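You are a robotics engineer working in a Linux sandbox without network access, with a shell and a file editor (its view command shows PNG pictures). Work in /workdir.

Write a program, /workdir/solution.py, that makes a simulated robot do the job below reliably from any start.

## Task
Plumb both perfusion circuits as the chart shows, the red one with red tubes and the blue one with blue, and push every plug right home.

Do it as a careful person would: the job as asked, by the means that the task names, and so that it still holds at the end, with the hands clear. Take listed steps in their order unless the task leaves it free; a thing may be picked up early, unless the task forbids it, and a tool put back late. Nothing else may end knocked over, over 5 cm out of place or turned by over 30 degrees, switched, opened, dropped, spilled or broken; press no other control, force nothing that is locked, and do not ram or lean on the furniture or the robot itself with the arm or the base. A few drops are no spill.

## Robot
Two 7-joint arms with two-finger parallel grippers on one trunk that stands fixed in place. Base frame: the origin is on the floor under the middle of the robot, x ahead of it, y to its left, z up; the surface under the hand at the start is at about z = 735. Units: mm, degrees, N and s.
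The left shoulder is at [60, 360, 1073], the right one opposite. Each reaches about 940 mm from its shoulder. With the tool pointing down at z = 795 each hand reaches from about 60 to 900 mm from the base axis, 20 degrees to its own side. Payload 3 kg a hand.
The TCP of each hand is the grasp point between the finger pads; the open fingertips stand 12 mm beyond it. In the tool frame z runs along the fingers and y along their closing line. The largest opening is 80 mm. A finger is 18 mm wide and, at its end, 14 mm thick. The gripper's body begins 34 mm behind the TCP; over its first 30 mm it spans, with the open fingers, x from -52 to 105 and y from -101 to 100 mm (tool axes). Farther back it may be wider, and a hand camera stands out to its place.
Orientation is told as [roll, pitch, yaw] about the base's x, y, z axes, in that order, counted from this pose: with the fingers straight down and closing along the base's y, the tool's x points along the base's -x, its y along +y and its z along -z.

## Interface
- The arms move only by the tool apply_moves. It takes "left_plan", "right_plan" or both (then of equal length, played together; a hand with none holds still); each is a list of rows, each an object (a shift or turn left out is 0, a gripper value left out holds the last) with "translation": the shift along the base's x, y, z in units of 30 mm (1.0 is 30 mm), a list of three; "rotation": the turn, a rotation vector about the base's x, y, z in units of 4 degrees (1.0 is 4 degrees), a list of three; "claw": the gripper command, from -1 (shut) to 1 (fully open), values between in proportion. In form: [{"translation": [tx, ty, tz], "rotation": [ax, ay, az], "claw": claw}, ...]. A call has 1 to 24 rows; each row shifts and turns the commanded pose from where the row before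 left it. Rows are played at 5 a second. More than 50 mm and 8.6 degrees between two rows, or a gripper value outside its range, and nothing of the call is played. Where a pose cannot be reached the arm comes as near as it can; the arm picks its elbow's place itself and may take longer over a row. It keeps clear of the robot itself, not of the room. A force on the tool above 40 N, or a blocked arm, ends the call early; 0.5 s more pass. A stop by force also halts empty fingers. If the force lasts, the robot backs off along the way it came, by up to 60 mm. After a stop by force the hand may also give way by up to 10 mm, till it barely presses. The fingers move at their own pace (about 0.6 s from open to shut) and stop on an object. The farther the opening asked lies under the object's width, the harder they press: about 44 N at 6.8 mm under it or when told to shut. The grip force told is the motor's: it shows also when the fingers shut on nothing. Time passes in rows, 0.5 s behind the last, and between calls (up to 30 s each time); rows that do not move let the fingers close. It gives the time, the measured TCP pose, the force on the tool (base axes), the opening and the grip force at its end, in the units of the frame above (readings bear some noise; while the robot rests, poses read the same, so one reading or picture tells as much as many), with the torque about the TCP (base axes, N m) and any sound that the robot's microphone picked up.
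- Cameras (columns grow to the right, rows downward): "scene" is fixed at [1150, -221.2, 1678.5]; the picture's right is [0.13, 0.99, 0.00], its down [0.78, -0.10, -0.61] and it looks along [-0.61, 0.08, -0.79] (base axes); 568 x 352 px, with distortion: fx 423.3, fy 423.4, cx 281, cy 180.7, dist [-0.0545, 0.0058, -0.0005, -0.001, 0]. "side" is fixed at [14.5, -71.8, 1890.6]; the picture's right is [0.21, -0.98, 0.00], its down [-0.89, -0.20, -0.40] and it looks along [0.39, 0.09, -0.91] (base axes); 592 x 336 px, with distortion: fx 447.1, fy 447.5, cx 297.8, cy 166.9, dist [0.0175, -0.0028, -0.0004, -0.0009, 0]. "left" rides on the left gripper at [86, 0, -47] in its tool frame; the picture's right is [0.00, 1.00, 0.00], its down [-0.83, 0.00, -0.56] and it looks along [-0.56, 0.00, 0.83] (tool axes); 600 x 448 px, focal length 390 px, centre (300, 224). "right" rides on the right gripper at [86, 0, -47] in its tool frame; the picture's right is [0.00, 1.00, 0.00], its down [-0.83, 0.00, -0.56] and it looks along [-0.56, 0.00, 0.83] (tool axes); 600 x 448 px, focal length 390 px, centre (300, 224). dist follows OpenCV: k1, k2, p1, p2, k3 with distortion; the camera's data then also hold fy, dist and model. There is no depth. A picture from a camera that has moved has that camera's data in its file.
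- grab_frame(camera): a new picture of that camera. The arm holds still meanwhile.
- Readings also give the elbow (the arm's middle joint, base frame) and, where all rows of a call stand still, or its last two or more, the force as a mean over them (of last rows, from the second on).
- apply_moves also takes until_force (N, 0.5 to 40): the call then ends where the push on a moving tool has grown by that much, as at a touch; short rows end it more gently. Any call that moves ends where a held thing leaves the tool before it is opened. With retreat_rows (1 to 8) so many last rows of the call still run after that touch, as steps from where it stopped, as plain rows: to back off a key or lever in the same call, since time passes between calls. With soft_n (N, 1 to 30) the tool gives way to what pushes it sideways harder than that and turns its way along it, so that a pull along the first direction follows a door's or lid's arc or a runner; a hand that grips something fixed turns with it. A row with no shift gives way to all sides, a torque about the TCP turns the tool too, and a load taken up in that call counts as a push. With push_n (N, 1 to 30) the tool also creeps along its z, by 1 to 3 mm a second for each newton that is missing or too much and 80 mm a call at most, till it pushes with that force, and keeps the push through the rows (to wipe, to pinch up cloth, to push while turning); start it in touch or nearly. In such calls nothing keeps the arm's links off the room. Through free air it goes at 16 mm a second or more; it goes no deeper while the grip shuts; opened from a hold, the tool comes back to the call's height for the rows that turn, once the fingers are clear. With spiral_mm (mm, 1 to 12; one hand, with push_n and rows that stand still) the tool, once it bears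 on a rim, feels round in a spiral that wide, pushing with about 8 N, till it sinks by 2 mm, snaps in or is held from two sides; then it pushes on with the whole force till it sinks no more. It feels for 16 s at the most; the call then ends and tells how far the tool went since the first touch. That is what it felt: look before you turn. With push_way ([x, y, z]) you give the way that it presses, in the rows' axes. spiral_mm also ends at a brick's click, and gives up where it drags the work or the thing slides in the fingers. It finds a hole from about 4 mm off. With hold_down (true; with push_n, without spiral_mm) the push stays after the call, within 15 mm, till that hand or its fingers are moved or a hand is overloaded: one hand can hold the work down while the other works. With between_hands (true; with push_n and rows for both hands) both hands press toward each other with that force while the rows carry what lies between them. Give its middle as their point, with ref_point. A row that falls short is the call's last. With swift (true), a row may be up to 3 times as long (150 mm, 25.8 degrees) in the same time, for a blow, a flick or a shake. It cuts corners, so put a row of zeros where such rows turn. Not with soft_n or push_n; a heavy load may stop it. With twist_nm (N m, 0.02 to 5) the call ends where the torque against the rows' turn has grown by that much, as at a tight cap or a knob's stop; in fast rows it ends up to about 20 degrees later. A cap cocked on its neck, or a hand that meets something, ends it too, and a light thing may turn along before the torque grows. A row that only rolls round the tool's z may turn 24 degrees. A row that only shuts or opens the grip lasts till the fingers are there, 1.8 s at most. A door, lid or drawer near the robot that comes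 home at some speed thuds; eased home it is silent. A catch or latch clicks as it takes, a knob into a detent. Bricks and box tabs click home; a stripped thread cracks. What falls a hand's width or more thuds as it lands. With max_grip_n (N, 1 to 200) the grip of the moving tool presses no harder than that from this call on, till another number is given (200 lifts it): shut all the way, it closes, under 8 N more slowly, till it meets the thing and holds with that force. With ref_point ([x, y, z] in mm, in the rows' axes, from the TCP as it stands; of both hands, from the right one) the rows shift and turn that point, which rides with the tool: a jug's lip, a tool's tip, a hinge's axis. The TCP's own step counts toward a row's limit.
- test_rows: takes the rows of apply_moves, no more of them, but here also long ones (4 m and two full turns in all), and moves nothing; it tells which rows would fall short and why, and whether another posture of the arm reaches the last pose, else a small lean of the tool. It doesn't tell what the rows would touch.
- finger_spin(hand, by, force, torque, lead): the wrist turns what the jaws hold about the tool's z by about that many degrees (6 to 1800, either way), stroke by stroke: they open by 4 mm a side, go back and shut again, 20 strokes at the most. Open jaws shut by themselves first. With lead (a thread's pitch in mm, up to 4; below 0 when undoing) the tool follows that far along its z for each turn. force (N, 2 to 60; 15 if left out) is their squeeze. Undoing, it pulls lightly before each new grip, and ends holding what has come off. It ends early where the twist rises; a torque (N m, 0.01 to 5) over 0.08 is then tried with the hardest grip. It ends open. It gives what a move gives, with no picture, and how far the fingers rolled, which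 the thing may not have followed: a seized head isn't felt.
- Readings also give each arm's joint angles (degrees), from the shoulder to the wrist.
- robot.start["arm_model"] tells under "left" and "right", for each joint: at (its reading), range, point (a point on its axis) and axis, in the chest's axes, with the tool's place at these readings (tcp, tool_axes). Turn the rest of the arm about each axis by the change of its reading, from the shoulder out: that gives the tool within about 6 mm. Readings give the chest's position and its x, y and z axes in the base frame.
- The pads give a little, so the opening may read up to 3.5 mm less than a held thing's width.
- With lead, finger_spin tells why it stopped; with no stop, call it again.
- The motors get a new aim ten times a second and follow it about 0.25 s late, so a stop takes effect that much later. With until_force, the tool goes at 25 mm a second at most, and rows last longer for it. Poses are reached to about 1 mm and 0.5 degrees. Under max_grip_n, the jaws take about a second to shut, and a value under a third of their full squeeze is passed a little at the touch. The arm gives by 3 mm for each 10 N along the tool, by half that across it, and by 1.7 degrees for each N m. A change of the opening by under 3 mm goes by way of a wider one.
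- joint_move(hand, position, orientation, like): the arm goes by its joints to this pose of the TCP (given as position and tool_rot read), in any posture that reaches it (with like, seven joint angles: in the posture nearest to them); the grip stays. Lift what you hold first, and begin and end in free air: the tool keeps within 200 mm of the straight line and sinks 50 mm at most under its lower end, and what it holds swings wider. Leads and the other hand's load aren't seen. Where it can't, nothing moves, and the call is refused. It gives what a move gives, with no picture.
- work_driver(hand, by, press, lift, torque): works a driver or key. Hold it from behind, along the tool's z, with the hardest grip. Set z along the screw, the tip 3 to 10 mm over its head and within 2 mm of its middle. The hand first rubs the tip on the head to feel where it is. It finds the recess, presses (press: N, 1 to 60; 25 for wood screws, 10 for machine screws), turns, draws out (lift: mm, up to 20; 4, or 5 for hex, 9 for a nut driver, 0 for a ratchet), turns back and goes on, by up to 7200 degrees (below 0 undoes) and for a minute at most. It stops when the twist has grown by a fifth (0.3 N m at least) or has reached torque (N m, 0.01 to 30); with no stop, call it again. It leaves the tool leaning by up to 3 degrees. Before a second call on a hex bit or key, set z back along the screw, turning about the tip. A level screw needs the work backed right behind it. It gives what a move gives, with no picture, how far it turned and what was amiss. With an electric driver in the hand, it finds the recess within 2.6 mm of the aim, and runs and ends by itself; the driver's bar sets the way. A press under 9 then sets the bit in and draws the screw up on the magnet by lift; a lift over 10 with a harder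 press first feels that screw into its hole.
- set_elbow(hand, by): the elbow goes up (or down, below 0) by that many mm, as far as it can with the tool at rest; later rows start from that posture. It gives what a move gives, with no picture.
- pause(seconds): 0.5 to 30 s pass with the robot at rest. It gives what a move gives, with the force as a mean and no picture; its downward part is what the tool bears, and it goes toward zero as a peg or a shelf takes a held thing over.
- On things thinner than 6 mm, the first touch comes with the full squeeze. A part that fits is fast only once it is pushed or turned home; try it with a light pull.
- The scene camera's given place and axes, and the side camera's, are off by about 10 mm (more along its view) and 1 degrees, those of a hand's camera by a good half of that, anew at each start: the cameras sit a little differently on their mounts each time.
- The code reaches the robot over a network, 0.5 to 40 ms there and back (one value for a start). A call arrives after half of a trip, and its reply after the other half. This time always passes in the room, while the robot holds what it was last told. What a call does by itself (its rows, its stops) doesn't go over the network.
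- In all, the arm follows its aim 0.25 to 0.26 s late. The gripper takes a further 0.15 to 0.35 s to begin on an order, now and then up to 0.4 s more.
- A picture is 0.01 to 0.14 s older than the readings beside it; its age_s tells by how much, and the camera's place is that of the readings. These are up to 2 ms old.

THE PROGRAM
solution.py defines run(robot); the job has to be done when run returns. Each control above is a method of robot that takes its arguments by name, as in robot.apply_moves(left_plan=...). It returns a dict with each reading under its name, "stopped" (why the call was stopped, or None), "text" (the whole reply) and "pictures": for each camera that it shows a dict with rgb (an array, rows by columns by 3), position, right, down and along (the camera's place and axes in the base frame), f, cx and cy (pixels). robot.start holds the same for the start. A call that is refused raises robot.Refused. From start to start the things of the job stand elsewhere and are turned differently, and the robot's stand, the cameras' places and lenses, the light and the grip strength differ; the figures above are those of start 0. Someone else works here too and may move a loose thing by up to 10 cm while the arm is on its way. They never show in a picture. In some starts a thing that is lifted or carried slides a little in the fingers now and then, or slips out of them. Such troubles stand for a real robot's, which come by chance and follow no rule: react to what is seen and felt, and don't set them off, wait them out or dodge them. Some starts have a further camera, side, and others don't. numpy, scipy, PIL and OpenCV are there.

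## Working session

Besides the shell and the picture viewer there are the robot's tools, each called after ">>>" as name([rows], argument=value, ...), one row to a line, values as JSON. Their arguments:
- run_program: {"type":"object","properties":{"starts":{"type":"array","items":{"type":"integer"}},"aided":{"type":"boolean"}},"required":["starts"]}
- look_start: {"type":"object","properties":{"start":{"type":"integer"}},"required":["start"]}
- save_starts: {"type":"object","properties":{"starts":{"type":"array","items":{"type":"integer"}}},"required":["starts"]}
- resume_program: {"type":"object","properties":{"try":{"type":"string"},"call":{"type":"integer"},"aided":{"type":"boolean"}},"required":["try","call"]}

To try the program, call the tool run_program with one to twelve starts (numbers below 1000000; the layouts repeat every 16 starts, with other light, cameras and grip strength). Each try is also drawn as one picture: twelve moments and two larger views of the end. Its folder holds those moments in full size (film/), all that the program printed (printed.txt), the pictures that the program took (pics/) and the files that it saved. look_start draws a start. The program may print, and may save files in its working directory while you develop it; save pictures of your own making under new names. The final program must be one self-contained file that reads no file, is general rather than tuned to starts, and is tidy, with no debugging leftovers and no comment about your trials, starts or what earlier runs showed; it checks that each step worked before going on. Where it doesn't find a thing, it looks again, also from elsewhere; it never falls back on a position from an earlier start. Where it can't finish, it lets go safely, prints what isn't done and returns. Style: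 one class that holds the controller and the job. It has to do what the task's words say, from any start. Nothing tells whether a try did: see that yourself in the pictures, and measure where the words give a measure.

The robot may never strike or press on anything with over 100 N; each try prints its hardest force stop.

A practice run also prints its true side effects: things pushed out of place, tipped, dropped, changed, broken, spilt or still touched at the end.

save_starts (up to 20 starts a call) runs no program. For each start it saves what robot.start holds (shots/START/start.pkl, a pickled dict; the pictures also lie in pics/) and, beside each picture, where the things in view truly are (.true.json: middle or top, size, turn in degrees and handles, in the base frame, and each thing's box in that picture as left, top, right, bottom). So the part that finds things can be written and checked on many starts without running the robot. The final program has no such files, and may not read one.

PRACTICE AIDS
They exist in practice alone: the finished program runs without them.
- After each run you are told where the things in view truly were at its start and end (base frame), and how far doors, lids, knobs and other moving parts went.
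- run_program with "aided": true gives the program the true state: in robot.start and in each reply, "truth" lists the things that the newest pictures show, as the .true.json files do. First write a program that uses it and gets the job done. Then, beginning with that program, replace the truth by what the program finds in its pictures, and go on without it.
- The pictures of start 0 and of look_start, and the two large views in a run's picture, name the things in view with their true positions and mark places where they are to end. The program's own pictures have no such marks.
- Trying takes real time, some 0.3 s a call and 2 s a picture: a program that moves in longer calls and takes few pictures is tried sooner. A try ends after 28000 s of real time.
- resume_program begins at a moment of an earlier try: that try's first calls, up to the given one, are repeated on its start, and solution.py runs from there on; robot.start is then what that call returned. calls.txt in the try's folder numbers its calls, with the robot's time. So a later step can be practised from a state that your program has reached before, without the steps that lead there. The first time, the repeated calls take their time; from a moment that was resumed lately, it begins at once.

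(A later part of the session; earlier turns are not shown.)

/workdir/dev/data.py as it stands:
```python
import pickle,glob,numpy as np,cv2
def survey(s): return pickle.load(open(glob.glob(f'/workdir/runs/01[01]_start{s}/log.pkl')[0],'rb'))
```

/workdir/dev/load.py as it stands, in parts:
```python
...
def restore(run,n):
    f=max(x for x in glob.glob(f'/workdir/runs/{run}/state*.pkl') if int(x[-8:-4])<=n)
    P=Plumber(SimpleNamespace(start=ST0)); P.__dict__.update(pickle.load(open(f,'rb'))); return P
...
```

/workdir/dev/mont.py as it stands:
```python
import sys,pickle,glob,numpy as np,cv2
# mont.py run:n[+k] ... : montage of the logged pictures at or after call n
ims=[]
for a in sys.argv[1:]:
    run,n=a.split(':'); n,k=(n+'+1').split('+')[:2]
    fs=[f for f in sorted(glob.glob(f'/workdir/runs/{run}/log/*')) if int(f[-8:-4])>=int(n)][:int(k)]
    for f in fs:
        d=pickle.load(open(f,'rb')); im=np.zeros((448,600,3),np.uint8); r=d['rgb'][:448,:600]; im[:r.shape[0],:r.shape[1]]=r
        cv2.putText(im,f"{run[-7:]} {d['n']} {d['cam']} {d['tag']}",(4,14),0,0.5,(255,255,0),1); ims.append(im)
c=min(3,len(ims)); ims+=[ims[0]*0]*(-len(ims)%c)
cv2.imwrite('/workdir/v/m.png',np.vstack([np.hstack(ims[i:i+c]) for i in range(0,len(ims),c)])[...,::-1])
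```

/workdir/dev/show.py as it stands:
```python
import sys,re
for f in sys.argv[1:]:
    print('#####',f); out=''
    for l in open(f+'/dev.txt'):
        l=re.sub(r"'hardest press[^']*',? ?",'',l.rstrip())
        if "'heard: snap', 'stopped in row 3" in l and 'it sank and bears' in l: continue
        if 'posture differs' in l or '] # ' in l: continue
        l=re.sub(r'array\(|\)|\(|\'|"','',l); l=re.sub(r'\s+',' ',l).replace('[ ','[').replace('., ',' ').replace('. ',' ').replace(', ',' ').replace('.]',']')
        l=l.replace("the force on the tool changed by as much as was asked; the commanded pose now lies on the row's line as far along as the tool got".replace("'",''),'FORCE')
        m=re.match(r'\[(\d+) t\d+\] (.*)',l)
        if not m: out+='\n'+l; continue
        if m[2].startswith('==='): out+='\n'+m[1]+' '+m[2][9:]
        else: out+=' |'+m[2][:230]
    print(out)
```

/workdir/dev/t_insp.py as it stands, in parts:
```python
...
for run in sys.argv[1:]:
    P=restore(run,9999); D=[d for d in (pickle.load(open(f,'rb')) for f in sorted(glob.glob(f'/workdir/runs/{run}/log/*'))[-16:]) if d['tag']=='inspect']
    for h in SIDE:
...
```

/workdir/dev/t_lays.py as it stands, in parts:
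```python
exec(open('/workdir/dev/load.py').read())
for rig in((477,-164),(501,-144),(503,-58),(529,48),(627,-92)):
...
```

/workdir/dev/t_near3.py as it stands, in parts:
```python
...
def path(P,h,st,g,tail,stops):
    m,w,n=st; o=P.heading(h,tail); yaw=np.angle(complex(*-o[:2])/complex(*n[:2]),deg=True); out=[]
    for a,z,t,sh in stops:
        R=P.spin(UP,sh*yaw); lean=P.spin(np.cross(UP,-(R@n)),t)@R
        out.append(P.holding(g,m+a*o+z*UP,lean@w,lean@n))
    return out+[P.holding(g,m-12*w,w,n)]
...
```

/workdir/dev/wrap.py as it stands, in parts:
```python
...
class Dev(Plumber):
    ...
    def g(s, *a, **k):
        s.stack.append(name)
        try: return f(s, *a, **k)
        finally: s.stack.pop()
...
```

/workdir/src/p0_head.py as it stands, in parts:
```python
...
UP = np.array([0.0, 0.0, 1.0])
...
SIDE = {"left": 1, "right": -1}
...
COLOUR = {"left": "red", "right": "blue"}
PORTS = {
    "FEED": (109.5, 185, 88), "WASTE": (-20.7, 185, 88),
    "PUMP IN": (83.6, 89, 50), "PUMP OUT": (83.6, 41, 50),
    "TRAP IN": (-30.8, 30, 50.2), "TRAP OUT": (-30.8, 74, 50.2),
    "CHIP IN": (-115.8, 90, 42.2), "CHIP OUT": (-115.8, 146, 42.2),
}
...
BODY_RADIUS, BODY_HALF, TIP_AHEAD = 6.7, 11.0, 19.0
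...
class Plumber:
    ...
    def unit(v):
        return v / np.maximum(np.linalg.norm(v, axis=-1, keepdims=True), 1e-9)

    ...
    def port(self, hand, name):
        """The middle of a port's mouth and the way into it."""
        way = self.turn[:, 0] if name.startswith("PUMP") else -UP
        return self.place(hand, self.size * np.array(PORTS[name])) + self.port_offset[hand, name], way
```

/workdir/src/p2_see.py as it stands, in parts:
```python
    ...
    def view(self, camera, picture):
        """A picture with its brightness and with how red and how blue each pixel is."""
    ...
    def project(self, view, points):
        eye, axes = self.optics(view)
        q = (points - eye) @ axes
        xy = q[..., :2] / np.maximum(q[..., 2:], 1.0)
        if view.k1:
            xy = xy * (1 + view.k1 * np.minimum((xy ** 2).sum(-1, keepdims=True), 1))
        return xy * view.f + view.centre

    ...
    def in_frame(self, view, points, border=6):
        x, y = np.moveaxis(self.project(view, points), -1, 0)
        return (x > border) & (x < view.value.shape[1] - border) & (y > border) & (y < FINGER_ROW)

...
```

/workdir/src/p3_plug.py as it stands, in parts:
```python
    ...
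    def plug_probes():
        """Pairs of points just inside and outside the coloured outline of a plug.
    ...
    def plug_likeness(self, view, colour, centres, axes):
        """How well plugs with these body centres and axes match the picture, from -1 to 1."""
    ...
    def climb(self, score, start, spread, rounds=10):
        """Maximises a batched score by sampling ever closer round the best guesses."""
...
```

View /workdir/v/m.png

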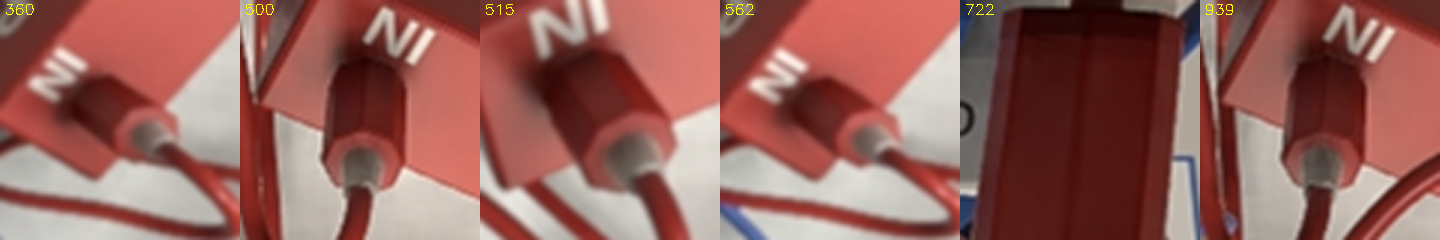

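```bash
cd /workdir; cd dev; cat > t_y.py <<'E'
exec(open('/workdir/dev/load.py').read())
tiles=[]
for run in ['023_start%d'%i for i in (84,80,81,82,83,89)]:
  P=restore(run,900); key=('left','TRAP IN'); mouth,way=P.port(*key); gaps=np.arange(-3,8.1,.25)
  for f in sorted(glob.glob(f'/workdir/runs/{run}/log/*')):
    d=pickle.load(open(f,'rb'))
    if d.get('step',(0,0))[:2]!=('left','TRAP OUT') or 'insert' not in d['tag']: continue
    v=P.view(d['cam'],d); c=mouth-(BODY_HALF+gaps[:,None])*way
    fit=P.plug_likeness(v,'red',c,np.tile(way,(len(gaps),1))); print(run,d['n'],gaps[np.argmax(fit)],fit.max())
    t=d['rgb'].copy(); cv2.putText(t,run+' '+str(d['n']),(4,14),0,.5,(255,255,0),1); tiles.append(t)
tiles+=[tiles[0]*0]*(-len(tiles)%3)
cv2.imwrite('/workdir/v/m.png',np.vstack([np.hstack(tiles[i:i+3]) for i in range(0,len(tiles),3)])[...,::-1])
E
python3 t_y.py
```

```text
023_start84 722 2.0 0.8040983278532418
023_start80 357 0.5 0.7473416492647055
023_start81 395 0.5 0.7404573048864093
023_start82 390 -0.25 0.565757371637286
023_start83 374 -0.25 0.8219534870313139
023_start89 424 -0.75 0.8308150163110422
```

View /workdir/v/m.png

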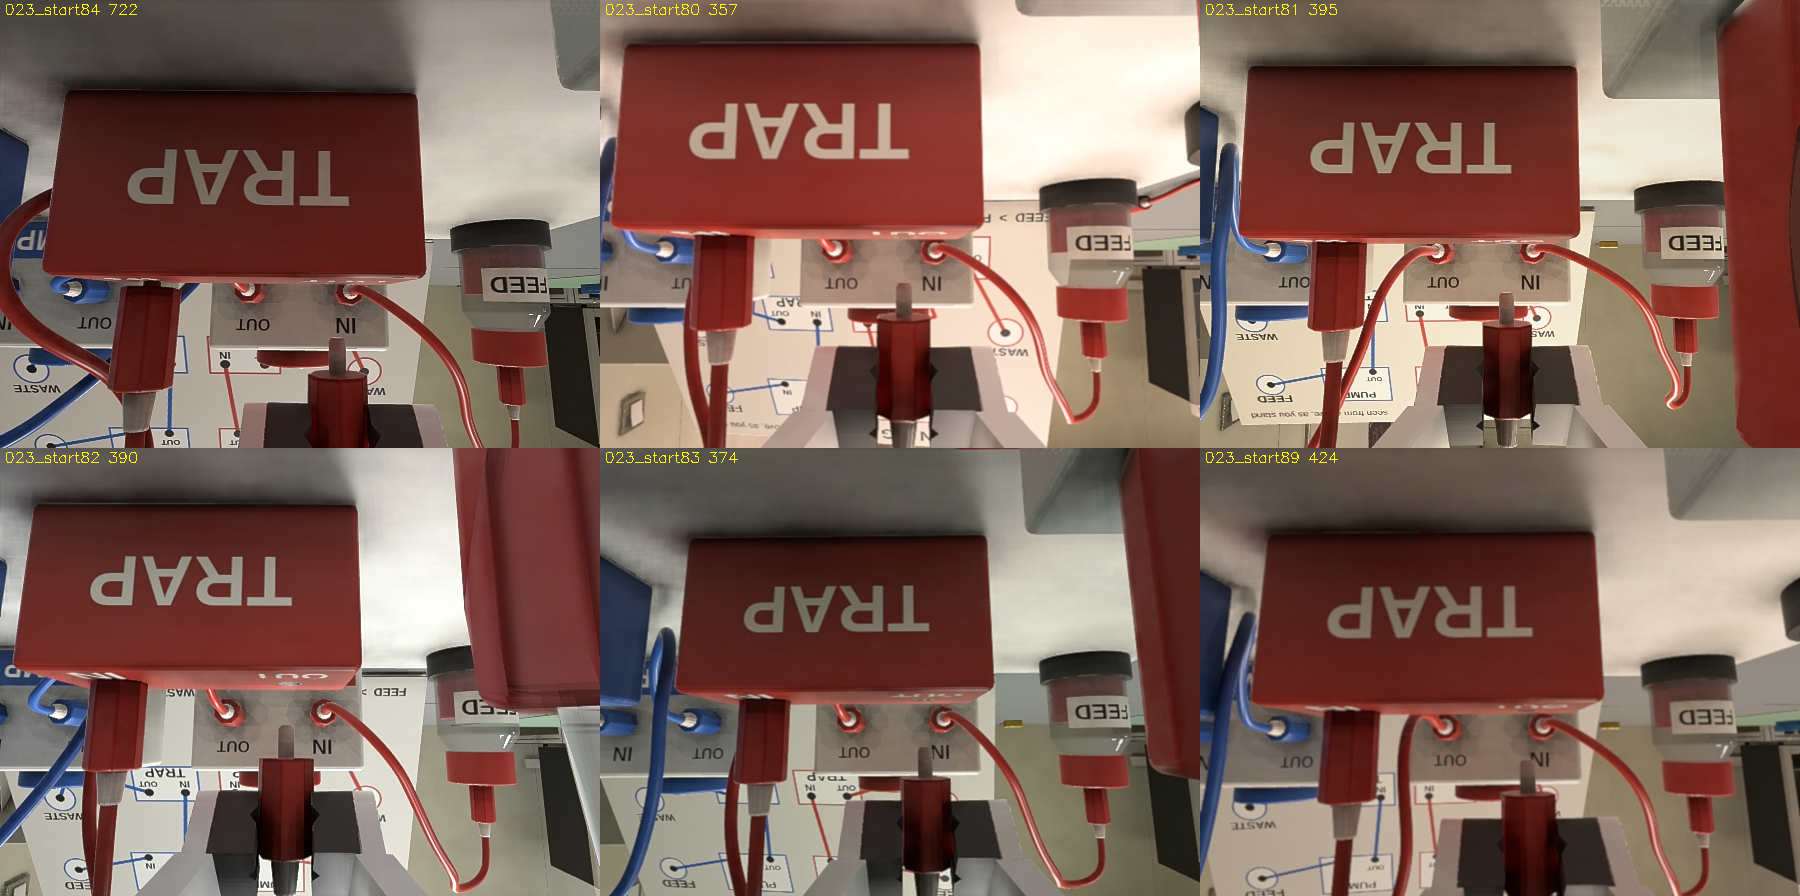

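```bash
cd /workdir; grep -n "heard" runs/023_start84/dev.txt | cut -c1-170 | sed -n 7,16p; cd dev; cat > t_y.py <<'E'
exec(open('/workdir/dev/load.py').read())
run='023_start84'
P=restore(run,900); 
key=('left','TRAP IN'); mouth,way=P.port(*key); tiles=[]
for f in sorted(glob.glob(f'/workdir/runs/{run}/log/*')):
    d=pickle.load(open(f,'rb'))
    if d['cam'] not in SIDE or d['n']<252: continue
    v=P.view(d['cam'],d); c=mouth+20*UP
    if not P.in_frame(v,c,10): continue
    ray=P.unit(c-v.eye)
    if abs(ray[2])<.92:
        x,y=P.project(v,c); k=np.linalg.norm(c-v.eye)/390*5; M=np.array([[k,0,120-k*x],[0,k,120-k*y]]); t=cv2.warpAffine(d['rgb'],M,(240,240),flags=cv2.INTER_CUBIC)
        a=np.linspace(0,2*np.pi,40)[:,None]; ring=mouth+22*UP+6.7*np.c_[np.cos(a),np.sin(a),0*a]
        for p in P.project(v,ring): q=M@np.r_[p,1]; cv2.circle(t,(int(q[0]),int(q[1])),0,(0,255,0),1)
        cv2.putText(t,str(d['n']),(4,14),0,.5,(255,255,0),1); tiles.append(t)
tiles=tiles[:21]; tiles+=[tiles[0]*0]*(-len(tiles)%7)
cv2.imwrite('/workdir/v/m.png',np.vstack([np.hstack(tiles[i:i+7]) for i in range(0,len(tiles),7)])[...,::-1])
E
python3 t_y.py
```

```text
63:[253 t474]     apply_moves ['the left tool went since the first touch: [-0.5, 0.0, -5.9]', 'heard: snap', 'stopped in row 3 (left hand): it sank and bears again, or is
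77:[278 t551]     apply_moves ['heard: pop']
99:[354 t680]     apply_moves ['the right tool went since the first touch: [5.5, -0.1, -0.7]', 'heard: snap', 'stopped in row 3 (right hand): it sank and bears again, or 
112:[377 t759]     apply_moves ['heard: pop']
125:[452 t887]     apply_moves ['the right tool went since the first touch: [5.6, 0.0, 0.1]', 'heard: snap', 'stopped in row 3 (right hand): it sank and bears again, or i
137:[475 t969]     apply_moves ['heard: pop']
151:[555 t1108]     apply_moves ['the right tool went since the first touch: [5.9, -0.1, -0.1]', 'heard: snap', 'stopped in row 3 (right hand): it sank and bears again, o
159:[589 t1168]     apply_moves ['the right tool went since the first touch: [-0.1, 0.0, -5.6]', 'heard: snap', 'stopped in row 3 (right hand): it sank and bears again, o
189:[684 t1349]     apply_moves ['the left tool went since the first touch: [0.7, 0.7, -7.5]', 'heard: snap', 'stopped in row 3 (left hand): it sank and bears again, or i
201:[724 t1436]     apply_moves ['the left tool went since the first touch: [-0.1, 0.0, -5.9]', 'heard: snap', 'stopped in row 3 (left hand): it sank and bears again, or 
```

View /workdir/v/m.png

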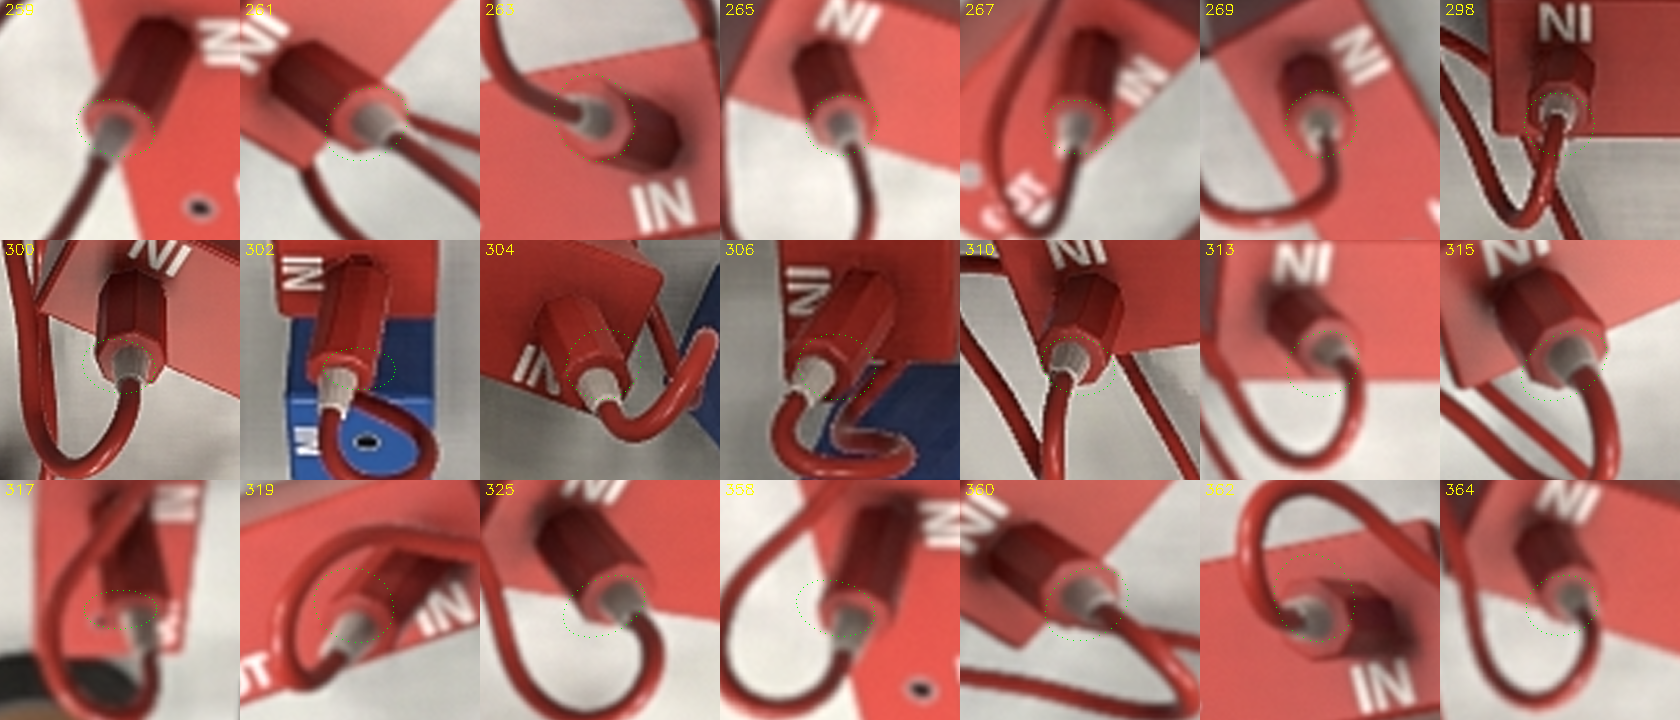

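```bash
cd /workdir; python3 - <<'E'
import glob,re
for f in sorted(glob.glob('runs/02[123]_*/dev.txt')+glob.glob('runs/019_*/dev.txt')):
    step=None; out=[]
    for l in open(f):
        if '=== seat' in l: step=' '.join(l.split()[4:-3]); first=True
        if step and 'TRAP IN' in step and ' tube ' in l and first:
            out.append(step[0]+re.search(r'\[[^\]]*\]',l.split('tube')[1])[0].replace('.','')); first=False
        if step and 'TRAP IN' in step and '  plan ' in l: out.append(' '.join(re.findall(r'plan \d+|sl\d+|None',l)))
    print(f[5:16],' '.join(out))
E
```

```text
019_start44 l[-191   38    2] plan 156 sl45 r[-191   30    3] plan 156 sl45
019_start54 l[-191   32    2] plan 156 sl45 r[-191   29    3] plan 156 sl45
019_start55 l[-191   34    2] plan 152 sl45 r[-191   52    3] plan 148 sl45
019_start59 l[-188   32    2] plan 152 sl45 r[-188    9    3] plan 144 sl45
021_start47 l[-191   36    3] plan 152 sl45 r[-191   36    3] plan 152 sl45
021_start50 l[-188    8    2] plan 144 sl45 r[-191   37    2] plan 152 sl45
021_start51 l[-183  -11    2] plan 144 sl40 r[-191   41    3] plan 148 sl45
021_start52 l[-190   21    2] plan 144 sl45 l[-183   95    4] plan 148 sl45 r[-185   -3    2] plan 144 sl45
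021_start60 l[-191   53    3] plan 148 sl45 r[-191   38    2] plan 148 sl45
022_start64 l[-191   48    2] plan 148 sl45 r[-190   70    3] plan 144 sl45
022_start65 l[-190   63    2] plan 144 sl45 l[-190   63    2] plan 144 sl45 r[-190   26    1] plan 144 sl45
022_start69 l[-191   52    2] plan 148 sl45 r[-189   61    2] plan 144 sl45
022_start72 l[-191   40    2] plan 148 sl45 r[-176   98    6] plan 172 sl45
022_start73 l[-190   65    2] plan 144 sl45 r[-190   52    2] plan 148 sl45
022_start74 l[-191   49    2] plan 148 sl45 r[-188   73    3] plan 140 sl45
022_start77 l[-191   47    2] plan 148 sl45 r[-190   59    3] plan 144 sl45
022_start78 l[-189   14    2] plan 144 sl45 r[-189   73    3] plan 140 sl45
023_start80 l[-191   64    3] plan 140 sl45 r[-191   51    3] plan 148 sl45
023_start81 l[-188   83    4] plan 140 sl45 l[-188   83    3] plan 140 sl45 r[-189   70    3] plan 144 sl45
023_start82 l[-190   66    3] plan 144 sl45 r[-183  -20    6] plan 140 sl45
023_start83 l[-189   66    2] plan 144 sl45 r[-189   63    2] plan 136 sl45 r[-189   63    2] plan 140 sl45
023_start84 l[-191   60    2] plan 144 sl45 r[-186  -20   10] plan 8 None plan 4 None plan 3 sl45 plan 16 plan 16 plan 16 r[-186  -21   10] plan 12 None plan 3 sl45 plan 16 r[-170   91   13] plan 3 sl45 plan 16 r[-178   -4    5] plan 120 sl45
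023_start89 l[-190   47    2] plan 148 sl45 r[-190   53    2] plan 144 sl45
023_start90 l[-188   76    3] plan 140 sl45 r[-188   73    2] plan 140 sl45
023_start92 l[-190   58    3] plan 144 sl45 r[-191   33    3] plan 152 sl45
```

```bash
cd /workdir/dev; cat > t_insp2.py <<'E'
exec(open('/workdir/dev/load.py').read())
import os
def seat_fit(P,views,key,mode):
    mouth,way=P.port(*key); views=[v for v in views if P.in_frame(v,mouth-20*way,18)]
    full=P.plug_probes(); al,ac,_,_,_,w=full.T
    if mode=='B': P.probes=full[(w>0)|((ac==0)&(al<0))]
    elif mode=='C': P.probes=full[(al<-8)&((w>0)|(ac==0))]
    elif mode=='D': P.probes=full[(al<-10)]
    else: P.probes=full
    def score(x):
        axes=P.unit(26*way-x+(x@way)[:,None]*way); centres=mouth-22*way+x+BODY_HALF*axes
        f=np.array([P.plug_likeness(v,COLOUR[key[0]],centres,axes) for v in views])
        return f.mean(0)-0.002*np.linalg.norm(x,axis=1)
    x=P.climb(score,np.zeros(3),[2.5]*3,8)
    return x,score(x[None])[0],score(np.zeros((1,3)))[0],len(views)
if __name__=='__main__':
  res={}
  for run in sorted(os.path.basename(f) for f in glob.glob('/workdir/runs/02[23]_*')):
    P=restore(run,9999); D=[pickle.load(open(f,'rb')) for f in sorted(glob.glob(f'/workdir/runs/{run}/log/*'))[-14:]]
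    if D[0]['tag']!='inspect': continue
    for h in SIDE:
        V=[P.view(h,d) for d in D if d['cam']==h and d['tag']=='inspect']
        for port in PORTS:
            for m in 'ABCD': res[run,h,port,m]=seat_fit(P,V,(h,port),m)
  pickle.dump(res,open('/tmp/insp.pkl','wb'))
  for m in 'ABCD':
    print(m,'positive',res['023_start84','left','TRAP IN',m])
    for port in PORTS:
        R=[v for k,v in res.items() if k[2:]==(port,m) and k[:3]!=('023_start84','left','TRAP IN')]
        way=np.array([1,0,0]) if 'PUMP' in port else -UP
        X=np.array([r[0] for r in R]); g=-X@way; lat=np.linalg.norm(X+g[:,None]*way,axis=1)
        print('  %-9s gap %.1f..%.1f lat max %.1f  score min %.2f gain max %.2f'%(port,g.min(),g.max(),lat.max(),min(r[1] for r in R),max(r[1]-r[2] for r in R)),len(R))
E
python3 t_insp2.py
```

```text
A positive (array([-2.5,  0.2,  1.7]), np.float64(0.31011453724211147), np.float64(0.11098186667389494), 7)
  FEED      gap -0.7..1.4 lat max 2.0  score min 0.32 gain max 0.28 30
  WASTE     gap -0.2..1.6 lat max 1.9  score min 0.33 gain max 0.21 30
  PUMP IN   gap -1.1..-0.1 lat max 1.2  score min 0.63 gain max 0.07 30
  PUMP OUT  gap -0.9..-0.1 lat max 1.2  score min 0.62 gain max 0.07 30
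  TRAP IN   gap -0.4..1.1 lat max 1.4  score min 0.25 gain max 0.08 29
  TRAP OUT  gap -0.1..1.2 lat max 1.0  score min 0.28 gain max 0.05 30
  CHIP IN   gap 0.2..1.9 lat max 1.3  score min 0.59 gain max 0.16 30
  CHIP OUT  gap 0.1..1.6 lat max 1.0  score min 0.57 gain max 0.12 30
B positive (array([-2.5,  0.1,  1.6]), np.float64(0.811775610845311), np.float64(0.5011192556008243), 7)
  FEED      gap -0.8..1.3 lat max 2.0  score min 0.76 gain max 0.37 30
  WASTE     gap -0.3..1.5 lat max 1.9  score min 0.84 gain max 0.30 30
  PUMP IN   gap -0.9..-0.0 lat max 1.0  score min 0.66 gain max 0.06 30
  PUMP OUT  gap -0.8..-0.1 lat max 1.3  score min 0.55 gain max 0.07 30
  TRAP IN   gap -1.7..0.8 lat max 1.5  score min 0.66 gain max 0.14 29
  TRAP OUT  gap -0.2..0.8 lat max 0.9  score min 0.82 gain max 0.08 30
  CHIP IN   gap -0.0..2.2 lat max 1.2  score min 0.43 gain max 0.25 30
  CHIP OUT  gap -0.1..1.2 lat max 1.0  score min 0.42 gain max 0.17 30
C positive (array([-2.5,  0.1,  1.6]), np.float64(0.7308491581559099), np.float64(0.22207113509140317), 7)
  FEED      gap -0.8..1.3 lat max 1.8  score min 0.69 gain max 0.56 30
  WASTE     gap -0.3..1.5 lat max 1.9  score min 0.76 gain max 0.50 30
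  PUMP IN   gap -1.4..-0.2 lat max 1.1  score min 0.66 gain max 0.16 30
  PUMP OUT  gap -1.4..-0.3 lat max 1.3  score min 0.55 gain max 0.17 30
  TRAP IN   gap -1.6..0.9 lat max 1.4  score min 0.53 gain max 0.24 29
  TRAP OUT  gap -0.2..0.8 lat max 1.0  score min 0.73 gain max 0.13 30
  CHIP IN   gap -0.5..1.4 lat max 1.2  score min 0.63 gain max 0.33 30
  CHIP OUT  gap -0.5..0.9 lat max 1.1  score min 0.57 gain max 0.23 30
D positive (array([-2.3, -0.1,  1.7]), np.float64(0.5219595124678685), np.float64(0.12153027376958302), 7)
  FEED      gap -0.7..1.4 lat max 2.0  score min 0.61 gain max 0.49 30
  WASTE     gap -0.2..1.5 lat max 1.9  score min 0.64 gain max 0.45 30
  PUMP IN   gap -1.2..0.0 lat max 1.3  score min 0.61 gain max 0.11 30
  PUMP OUT  gap -1.3..-0.2 lat max 1.6  score min 0.55 gain max 0.12 30
  TRAP IN   gap -0.4..1.2 lat max 1.4  score min 0.42 gain max 0.19 29
  TRAP OUT  gap -0.1..1.1 lat max 1.0  score min 0.54 gain max 0.12 30
  CHIP IN   gap -0.1..1.6 lat max 1.2  score min 0.61 gain max 0.25 30
  CHIP OUT  gap -0.1..1.0 lat max 1.1  score min 0.60 gain max 0.21 30
```

```bash
cd /workdir/dev; python3 - <<'E'
import pickle,numpy as np
np.set_printoptions(precision=1,suppress=True,linewidth=200)
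res=pickle.load(open('/tmp/insp.pkl','rb'))
ports=["FEED","WASTE","PUMP IN","PUMP OUT","TRAP IN","TRAP OUT","CHIP IN","CHIP OUT"]
for m in 'ABCD':
  rows=[]
  for run,h in sorted({k[:2] for k in res}):
    X=np.array([res[run,h,p,m][0] for p in ports])*[1,1 if h=='left' else -1,1]; rows.append(X)
    if m=='C': print(run[-2:],h[0],' '.join('%4.1f,%4.1f,%4.1f|'%tuple(x) for x in X))
  rows=np.array(rows); n=np.linalg.norm(rows,axis=2); print(m,'raw',np.sort(n.ravel())[-6:])
  c=rows-np.median(rows,axis=1,keepdims=True); print('  common',np.sort(np.linalg.norm(c,axis=2).ravel())[-6:])
  c=rows-np.median(rows,axis=0,keepdims=True); print('  portmean',np.sort(np.linalg.norm(c,axis=2).ravel())[-6:], np.median(rows,axis=0).ravel())
E
```

```text
A raw [1.8 2.  2.1 2.3 2.5 3.1]
  common [1.7 1.8 1.8 1.9 2.  3. ]
  portmean [1.3 1.3 1.4 1.9 2.2 2.6] [ 0.1  0.3  0.4  0.1  0.1  0.6  0.5 -0.1  0.1  0.5 -0.  -0.  -0.2  0.1  0.5  0.1  0.   0.5  0.4  0.   1.  -0.1 -0.1  0.9]
B raw [1.9 1.9 2.2 2.2 2.4 3. ]
  common [1.7 1.7 1.9 2.  2.1 3.2]
  portmean [1.5 1.5 1.9 2.1 2.2 2.9] [ 0.2  0.2  0.3  0.   0.   0.3  0.4 -0.1  0.2  0.4 -0.  -0.1 -0.   0.1  0.2  0.1  0.   0.3  0.3  0.   0.7 -0.1 -0.1  0.7]
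64 l  0.2, 1.8, 0.9| -0.1, 0.0, 0.4|  0.4,-0.4, 0.0|  0.3, 0.2,-0.3|  0.3, 0.5, 0.3|  0.1, 0.2, 0.2|  0.5, 0.1, 0.4|  0.0, 0.2, 0.2|
64 r  0.1, 0.0, 0.3|  0.1,-0.0, 0.3|  0.5,-0.0,-0.1|  0.5, 0.1,-0.1| -0.5, 0.2, 0.7|  0.4, 0.2, 0.7|  0.3,-0.1, 0.6| -0.0,-0.1, 0.2|
65 l  0.1, 0.3, 0.6| -0.1,-0.5, 0.7|  0.9, 0.2, 0.0|  1.0,-0.3,-0.4| -0.4, 0.1, 0.6|  0.1, 0.1, 0.6|  0.1,-0.0,-0.1|  0.1,-0.0, 0.4|
65 r  0.5,-0.4, 0.4| -0.0,-0.2, 0.0|  0.7,-0.1, 0.2|  1.1,-0.4,-0.7|  0.5,-0.2,-0.0|  0.2,-0.0, 0.1|  0.7,-0.5, 0.0| -0.4,-0.2, 0.0|
69 l  1.0, 0.4,-0.5|  0.1, 0.5, 0.1|  0.4, 0.4, 0.2|  0.8,-0.1,-0.4| -0.3, 0.4, 0.5|  0.5, 0.1, 0.3|  0.1, 0.3, 0.2| -0.2, 0.0, 0.0|
69 r  0.5, 0.1, 0.3|  0.2, 0.5, 0.1|  1.1, 0.0,-0.4|  1.1,-0.2,-0.6|  0.4, 0.2,-0.4|  0.2, 0.0,-0.2|  0.3,-0.1,-0.0|  0.1, 0.2, 0.0|
72 l  0.5, 0.7, 0.6|  0.1,-0.1, 0.4|  0.7,-0.6,-0.0|  1.1,-0.2,-0.2|  0.2,-0.2,-0.4| -0.1,-0.1, 0.3|  0.3, 0.1, 0.3| -0.4,-0.2, 0.1|
72 r -0.0,-0.2, 0.4|  0.4,-0.4, 0.2|  0.9,-0.3, 0.1|  1.1,-0.3,-0.5| -1.4, 0.0, 0.7|  0.1,-0.1, 0.6|  0.0,-0.1, 0.0|  0.2,-0.2, 0.3|
74 l  0.0, 0.2, 0.5| -0.2,-0.6, 0.7|  0.4,-0.4, 0.4|  0.6, 0.0,-0.2|  0.1, 0.0, 0.3|  0.2, 0.2, 0.7|  0.2, 0.2, 0.7|  0.1,-0.1, 0.5|
74 r -0.2,-0.1, 0.3|  0.1,-0.0, 0.2|  0.6, 0.2, 0.2|  0.5, 0.1, 0.2|  0.0, 0.2, 0.3|  0.1,-0.2, 0.2|  0.5,-1.1, 0.8|  0.2,-0.2, 0.6|
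77 l  0.4, 0.6, 0.3| -0.1, 0.6, 0.7|  0.9,-0.1,-0.7|  0.6,-0.3,-0.8| -1.0, 0.5, 0.6| -0.4,-0.1, 0.6| -0.2, 0.3, 0.1| -0.3, 0.1, 0.0|
77 r  0.6,-0.1,-0.5|  0.2, 0.1,-0.1|  0.8,-0.1,-0.1|  1.0,-0.0,-0.1|  0.4, 0.1,-0.1|  0.3,-0.1, 0.1|  0.2,-0.0, 0.3| -0.1,-0.2, 0.1|
78 l -0.4, 0.5, 0.7|  0.0,-0.2, 0.6|  0.7,-0.3,-0.2|  0.9,-0.2,-0.4|  0.9, 0.2,-1.6|  0.3,-0.1, 0.2|  0.2, 0.1, 0.0| -0.4,-0.1, 0.4|
78 r  0.2,-0.2,-0.6|  0.1, 0.9, 0.3|  1.3,-0.3,-0.1|  1.4,-0.1,-0.6|  0.3,-0.0, 0.2| -0.1,-0.1, 0.5|  0.7, 0.1, 0.3|  0.3, 0.0,-0.1|
80 l  0.2, 1.3, 0.6| -0.1, 0.4, 0.8|  0.4, 0.2,-0.1|  0.4,-0.1,-0.7| -0.1, 0.2, 0.3|  0.4, 0.2, 0.8|  0.4, 0.1, 0.6|  0.0, 0.1, 0.6|
80 r -0.1,-0.0, 0.7| -0.1, 0.4, 0.6|  0.6,-0.3, 0.2|  0.9,-0.2,-0.0| -0.6, 0.0, 0.3| -0.5, 0.1, 0.6|  0.1,-0.5, 0.7| -0.6,-0.4, 0.7|
81 l -0.4, 0.4, 0.4|  0.5,-1.8, 1.5|  0.2,-0.5,-0.4|  0.3,-0.2, 0.2| -0.7, 0.0, 0.9|  0.1, 0.1, 0.6| -0.6, 0.1, 0.5| -0.6,-0.5, 0.1|
81 r  0.1, 0.3, 0.3| -0.0,-1.2, 0.7|  1.1, 0.1,-0.2|  1.3, 0.0,-0.4|  0.2, 0.2, 0.7|  0.4,-0.0, 0.5|  0.0,-0.5, 0.6|  0.0,-0.3, 0.5|
82 l  0.4, 0.5, 0.3|  0.1, 0.2, 0.6|  0.7,-0.4,-0.2|  1.0,-0.2,-0.5| -0.1,-0.1, 0.1| -0.6, 0.2, 0.5| -0.2,-0.0, 0.4| -0.3,-0.1, 0.2|
82 r  0.1,-0.1,-0.2|  0.0, 0.2, 0.4|  0.6,-0.2,-0.0|  0.5, 0.1, 0.2| -0.5, 0.2, 0.3|  0.1, 0.1, 0.7|  1.0,-0.0, 0.9| -0.4,-0.1, 0.9|
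83 l  0.8, 0.9, 0.1|  0.1, 0.2,-0.0|  0.8, 0.3,-0.4|  1.1,-0.1,-0.7| -0.2, 0.1,-0.1|  0.1, 0.2, 0.1|  0.3, 0.3,-0.2| -0.4, 0.0,-0.3|
83 r  0.0, 0.1,-0.1|  0.0, 0.2,-0.0|  1.4,-0.2,-1.1|  1.2, 0.0,-0.8|  0.4,-0.1,-0.4| -0.4,-0.5, 0.2|  0.3,-0.5, 0.4| -0.2,-0.3,-0.0|
84 l  0.3, 0.6,-0.1| -0.1, 0.6,-0.3|  0.8,-0.4,-0.6|  0.4,-0.7,-1.2| -2.5, 0.1, 1.6| -0.3, 0.2,-0.2|  0.8, 0.2,-0.1| -0.6, 0.2,-0.5|
84 r -0.0,-0.0, 1.3|  0.1,-0.3, 0.5|  1.2,-0.2,-0.9|  1.2, 0.1,-0.2| -0.4,-0.0, 0.0| -0.5,-0.2, 0.2|  0.1,-0.6, 1.4|  0.0, 0.0,-0.0|
89 l  1.1, 0.4,-0.8|  0.0, 1.2, 0.6|  1.2,-0.3,-0.1|  1.3,-0.2,-0.1| -0.4, 0.1, 0.3| -0.5,-0.2, 0.7|  0.2, 0.2, 0.6| -0.7,-0.4, 0.3|
89 r -0.3,-0.2, 0.3| -0.0,-0.0, 0.3|  1.0, 0.3,-0.4|  0.7, 0.1,-0.1| -0.0, 0.2, 0.0| -0.0, 0.0,-0.0|  0.2, 0.0, 0.0| -1.0,-0.5, 0.2|
90 l  0.5, 0.5, 0.6|  0.2,-0.4, 0.3|  0.9, 0.1,-0.1|  1.2, 0.2,-0.2|  0.1, 0.2,-0.5|  0.1, 0.2,-0.2|  0.1, 0.4,-0.5|  0.0, 0.3,-0.1|
90 r  0.6, 0.1,-0.5|  0.1, 0.0,-0.3|  1.2, 0.0,-0.2|  1.2,-0.4,-0.7|  0.4,-0.6,-0.5| -1.0,-0.2, 0.2| -0.0,-0.3,-0.1| -0.2,-0.1,-0.3|
92 l -0.1, 0.6, 0.7| -0.1,-0.0, 0.7|  0.5,-0.2, 0.1|  0.5,-0.0,-0.3| -0.4, 0.0, 0.3| -0.0,-0.0, 0.3|  0.2, 0.3, 0.5| -0.3,-0.2, 0.3|
92 r  0.3, 0.0,-0.3| -0.1,-0.2, 0.3|  0.5,-0.1, 0.3|  0.6, 0.2, 0.2|  0.1,-0.2, 0.3|  0.0,-0.1, 0.3|  0.7,-0.2, 0.6| -0.1,-0.3, 0.4|
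C raw [1.6 1.7 1.8 2.  2.4 3. ]
  common [1.6 1.7 1.7 1.8 2.1 3.2]
  portmean [1.4 1.5 1.7 2.1 2.2 2.8] [ 0.2  0.2  0.3  0.   0.   0.3  0.8 -0.2 -0.1  0.9 -0.1 -0.4 -0.   0.1  0.3  0.1  0.   0.3  0.2 -0.   0.3 -0.2 -0.1  0.2]
D raw [1.6 1.7 2.  2.3 2.5 2.8]
  common [1.8 2.  2.1 2.1 2.4 2.9]
  portmean [1.4 1.5 1.5 1.8 2.2 2.3] [ 0.1  0.3  0.5  0.1  0.1  0.5  0.7 -0.2 -0.2  0.7 -0.1 -0.3 -0.2  0.1  0.7  0.   0.1  0.6  0.3  0.   0.7 -0.1 -0.1  0.5]
```

```bash
cd /workdir; python3 dev/show.py runs/023_start82 | sed -n 11,13p | cut -c1-1100; python3 dev/show.py runs/023_start81 | sed -n '3p;7,8p' | cut -c1-900; sed -n 334,345p runs/023_start82/calls.txt | cut -c1-200; python3 dev/mont.py 023_start82:330+4 023_start81:35+5
```

```text
298 l CHIP IN #1 cpu 120 |plugs 3 4 |plan 9 0s [-121 270 7] sl70 sk0 c5 p0 lee20 |plan 5 0s None |plan 3 0s [-120 275 7] sl62 sk-15 c11 p0 lee16 |plan 5 0s None |plan 21 0s [-121 270 7] sl70 sk0 c5 p25 lee23 |plan 16 0s lay420 0 -30 1 lee19 |picked 0.89 w 11.7 |!!! table |plan 16 0s lay420 0 -30 1 lee19
328 l CHIP IN #2 cpu 127 |plugs 3 4 |plan 162 1s [-164 415 7] sl55 sk0 c2 p45 lee8 |plan 5 0s lay-45 95 45 1 lee20 |apply_moves [stopped in row 5 left hand: the force on the tool passed its limit at 40 N the readings are from after the stop; the commanded pose is now the measured one] |picked 0.96 w 11.6 |plan 5 0s lay-45 95 45 1 lee18 |REFUSED joint_move it found no way there; nothing moved [-42 -59 106 140 28 50 98] [-37 -70 112 138 24 45 98] |REFUSED joint_move it found no way there; nothing moved [-40 -63 113 138 14 43 105] [-38 -72 114 137 26 45 98] |in 9.2 -0.6 -0.2 w 11.5
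359 l TRAP OUT #1 cpu 137 |plugs 3 2 |tube [-43 269 1] 0.97/0.88 |plan 250 0s [-43 269 1] sl45 sk0 c0 p st0 lee20 |picked 0.96 w 12.5 |in 7.4 -0.6 0.8 w 12.3
25 l PUMP IN #1 cpu 9 |plugs 3 8 |plan 153 3s [-162 340 7] sl50 sk0 c1 p0 lee16 |plan 3 0s lay15 0 -35 1 lee27 |picked 0.92 w 11.3 |plan 3 0s lay15 0 -35 1 lee19 |joint_move [heard: thud] |in 8.0 -0.0 0.4 w 11.3
156 l PUMP OUT #1 cpu 72 |plugs 3 5 |plan 165 0s [-115 270 3] sl50 sk0 c1 p45 lee28 |plan 3 0s lay0 9 -35 1 lee32 |picked 0.82 w 12.1 |plan 3 0s None |plan 3 0s None |plan 3 0s None |!!! setback there is no free way to bring the tube down w 12.1
184 l PUMP OUT #2 cpu 81 |plugs 3 5 |plan 84 1s [172 345 7] sl45 sk0 c0 p0 lee8 |plan 3 0s lay0 9 -35 1 lee15 |picked 0.97 w 12.1 |plan 3 0s lay0 9 -35 1 lee15 |in 7.9 -1.0 0.2 w 12.1
334 622.6 s grab_frame
335 632.6 s apply_moves
336 635.7 s joint_move
337 637.6 s apply_moves
338 637.9 s grab_frame
339 639.3 s apply_moves
340 641.0 s apply_moves
341 642.1 s apply_moves
342 642.4 s grab_frame
343 643.8 s apply_moves
344 645.9 s apply_moves
345 648.2 s apply_moves
```

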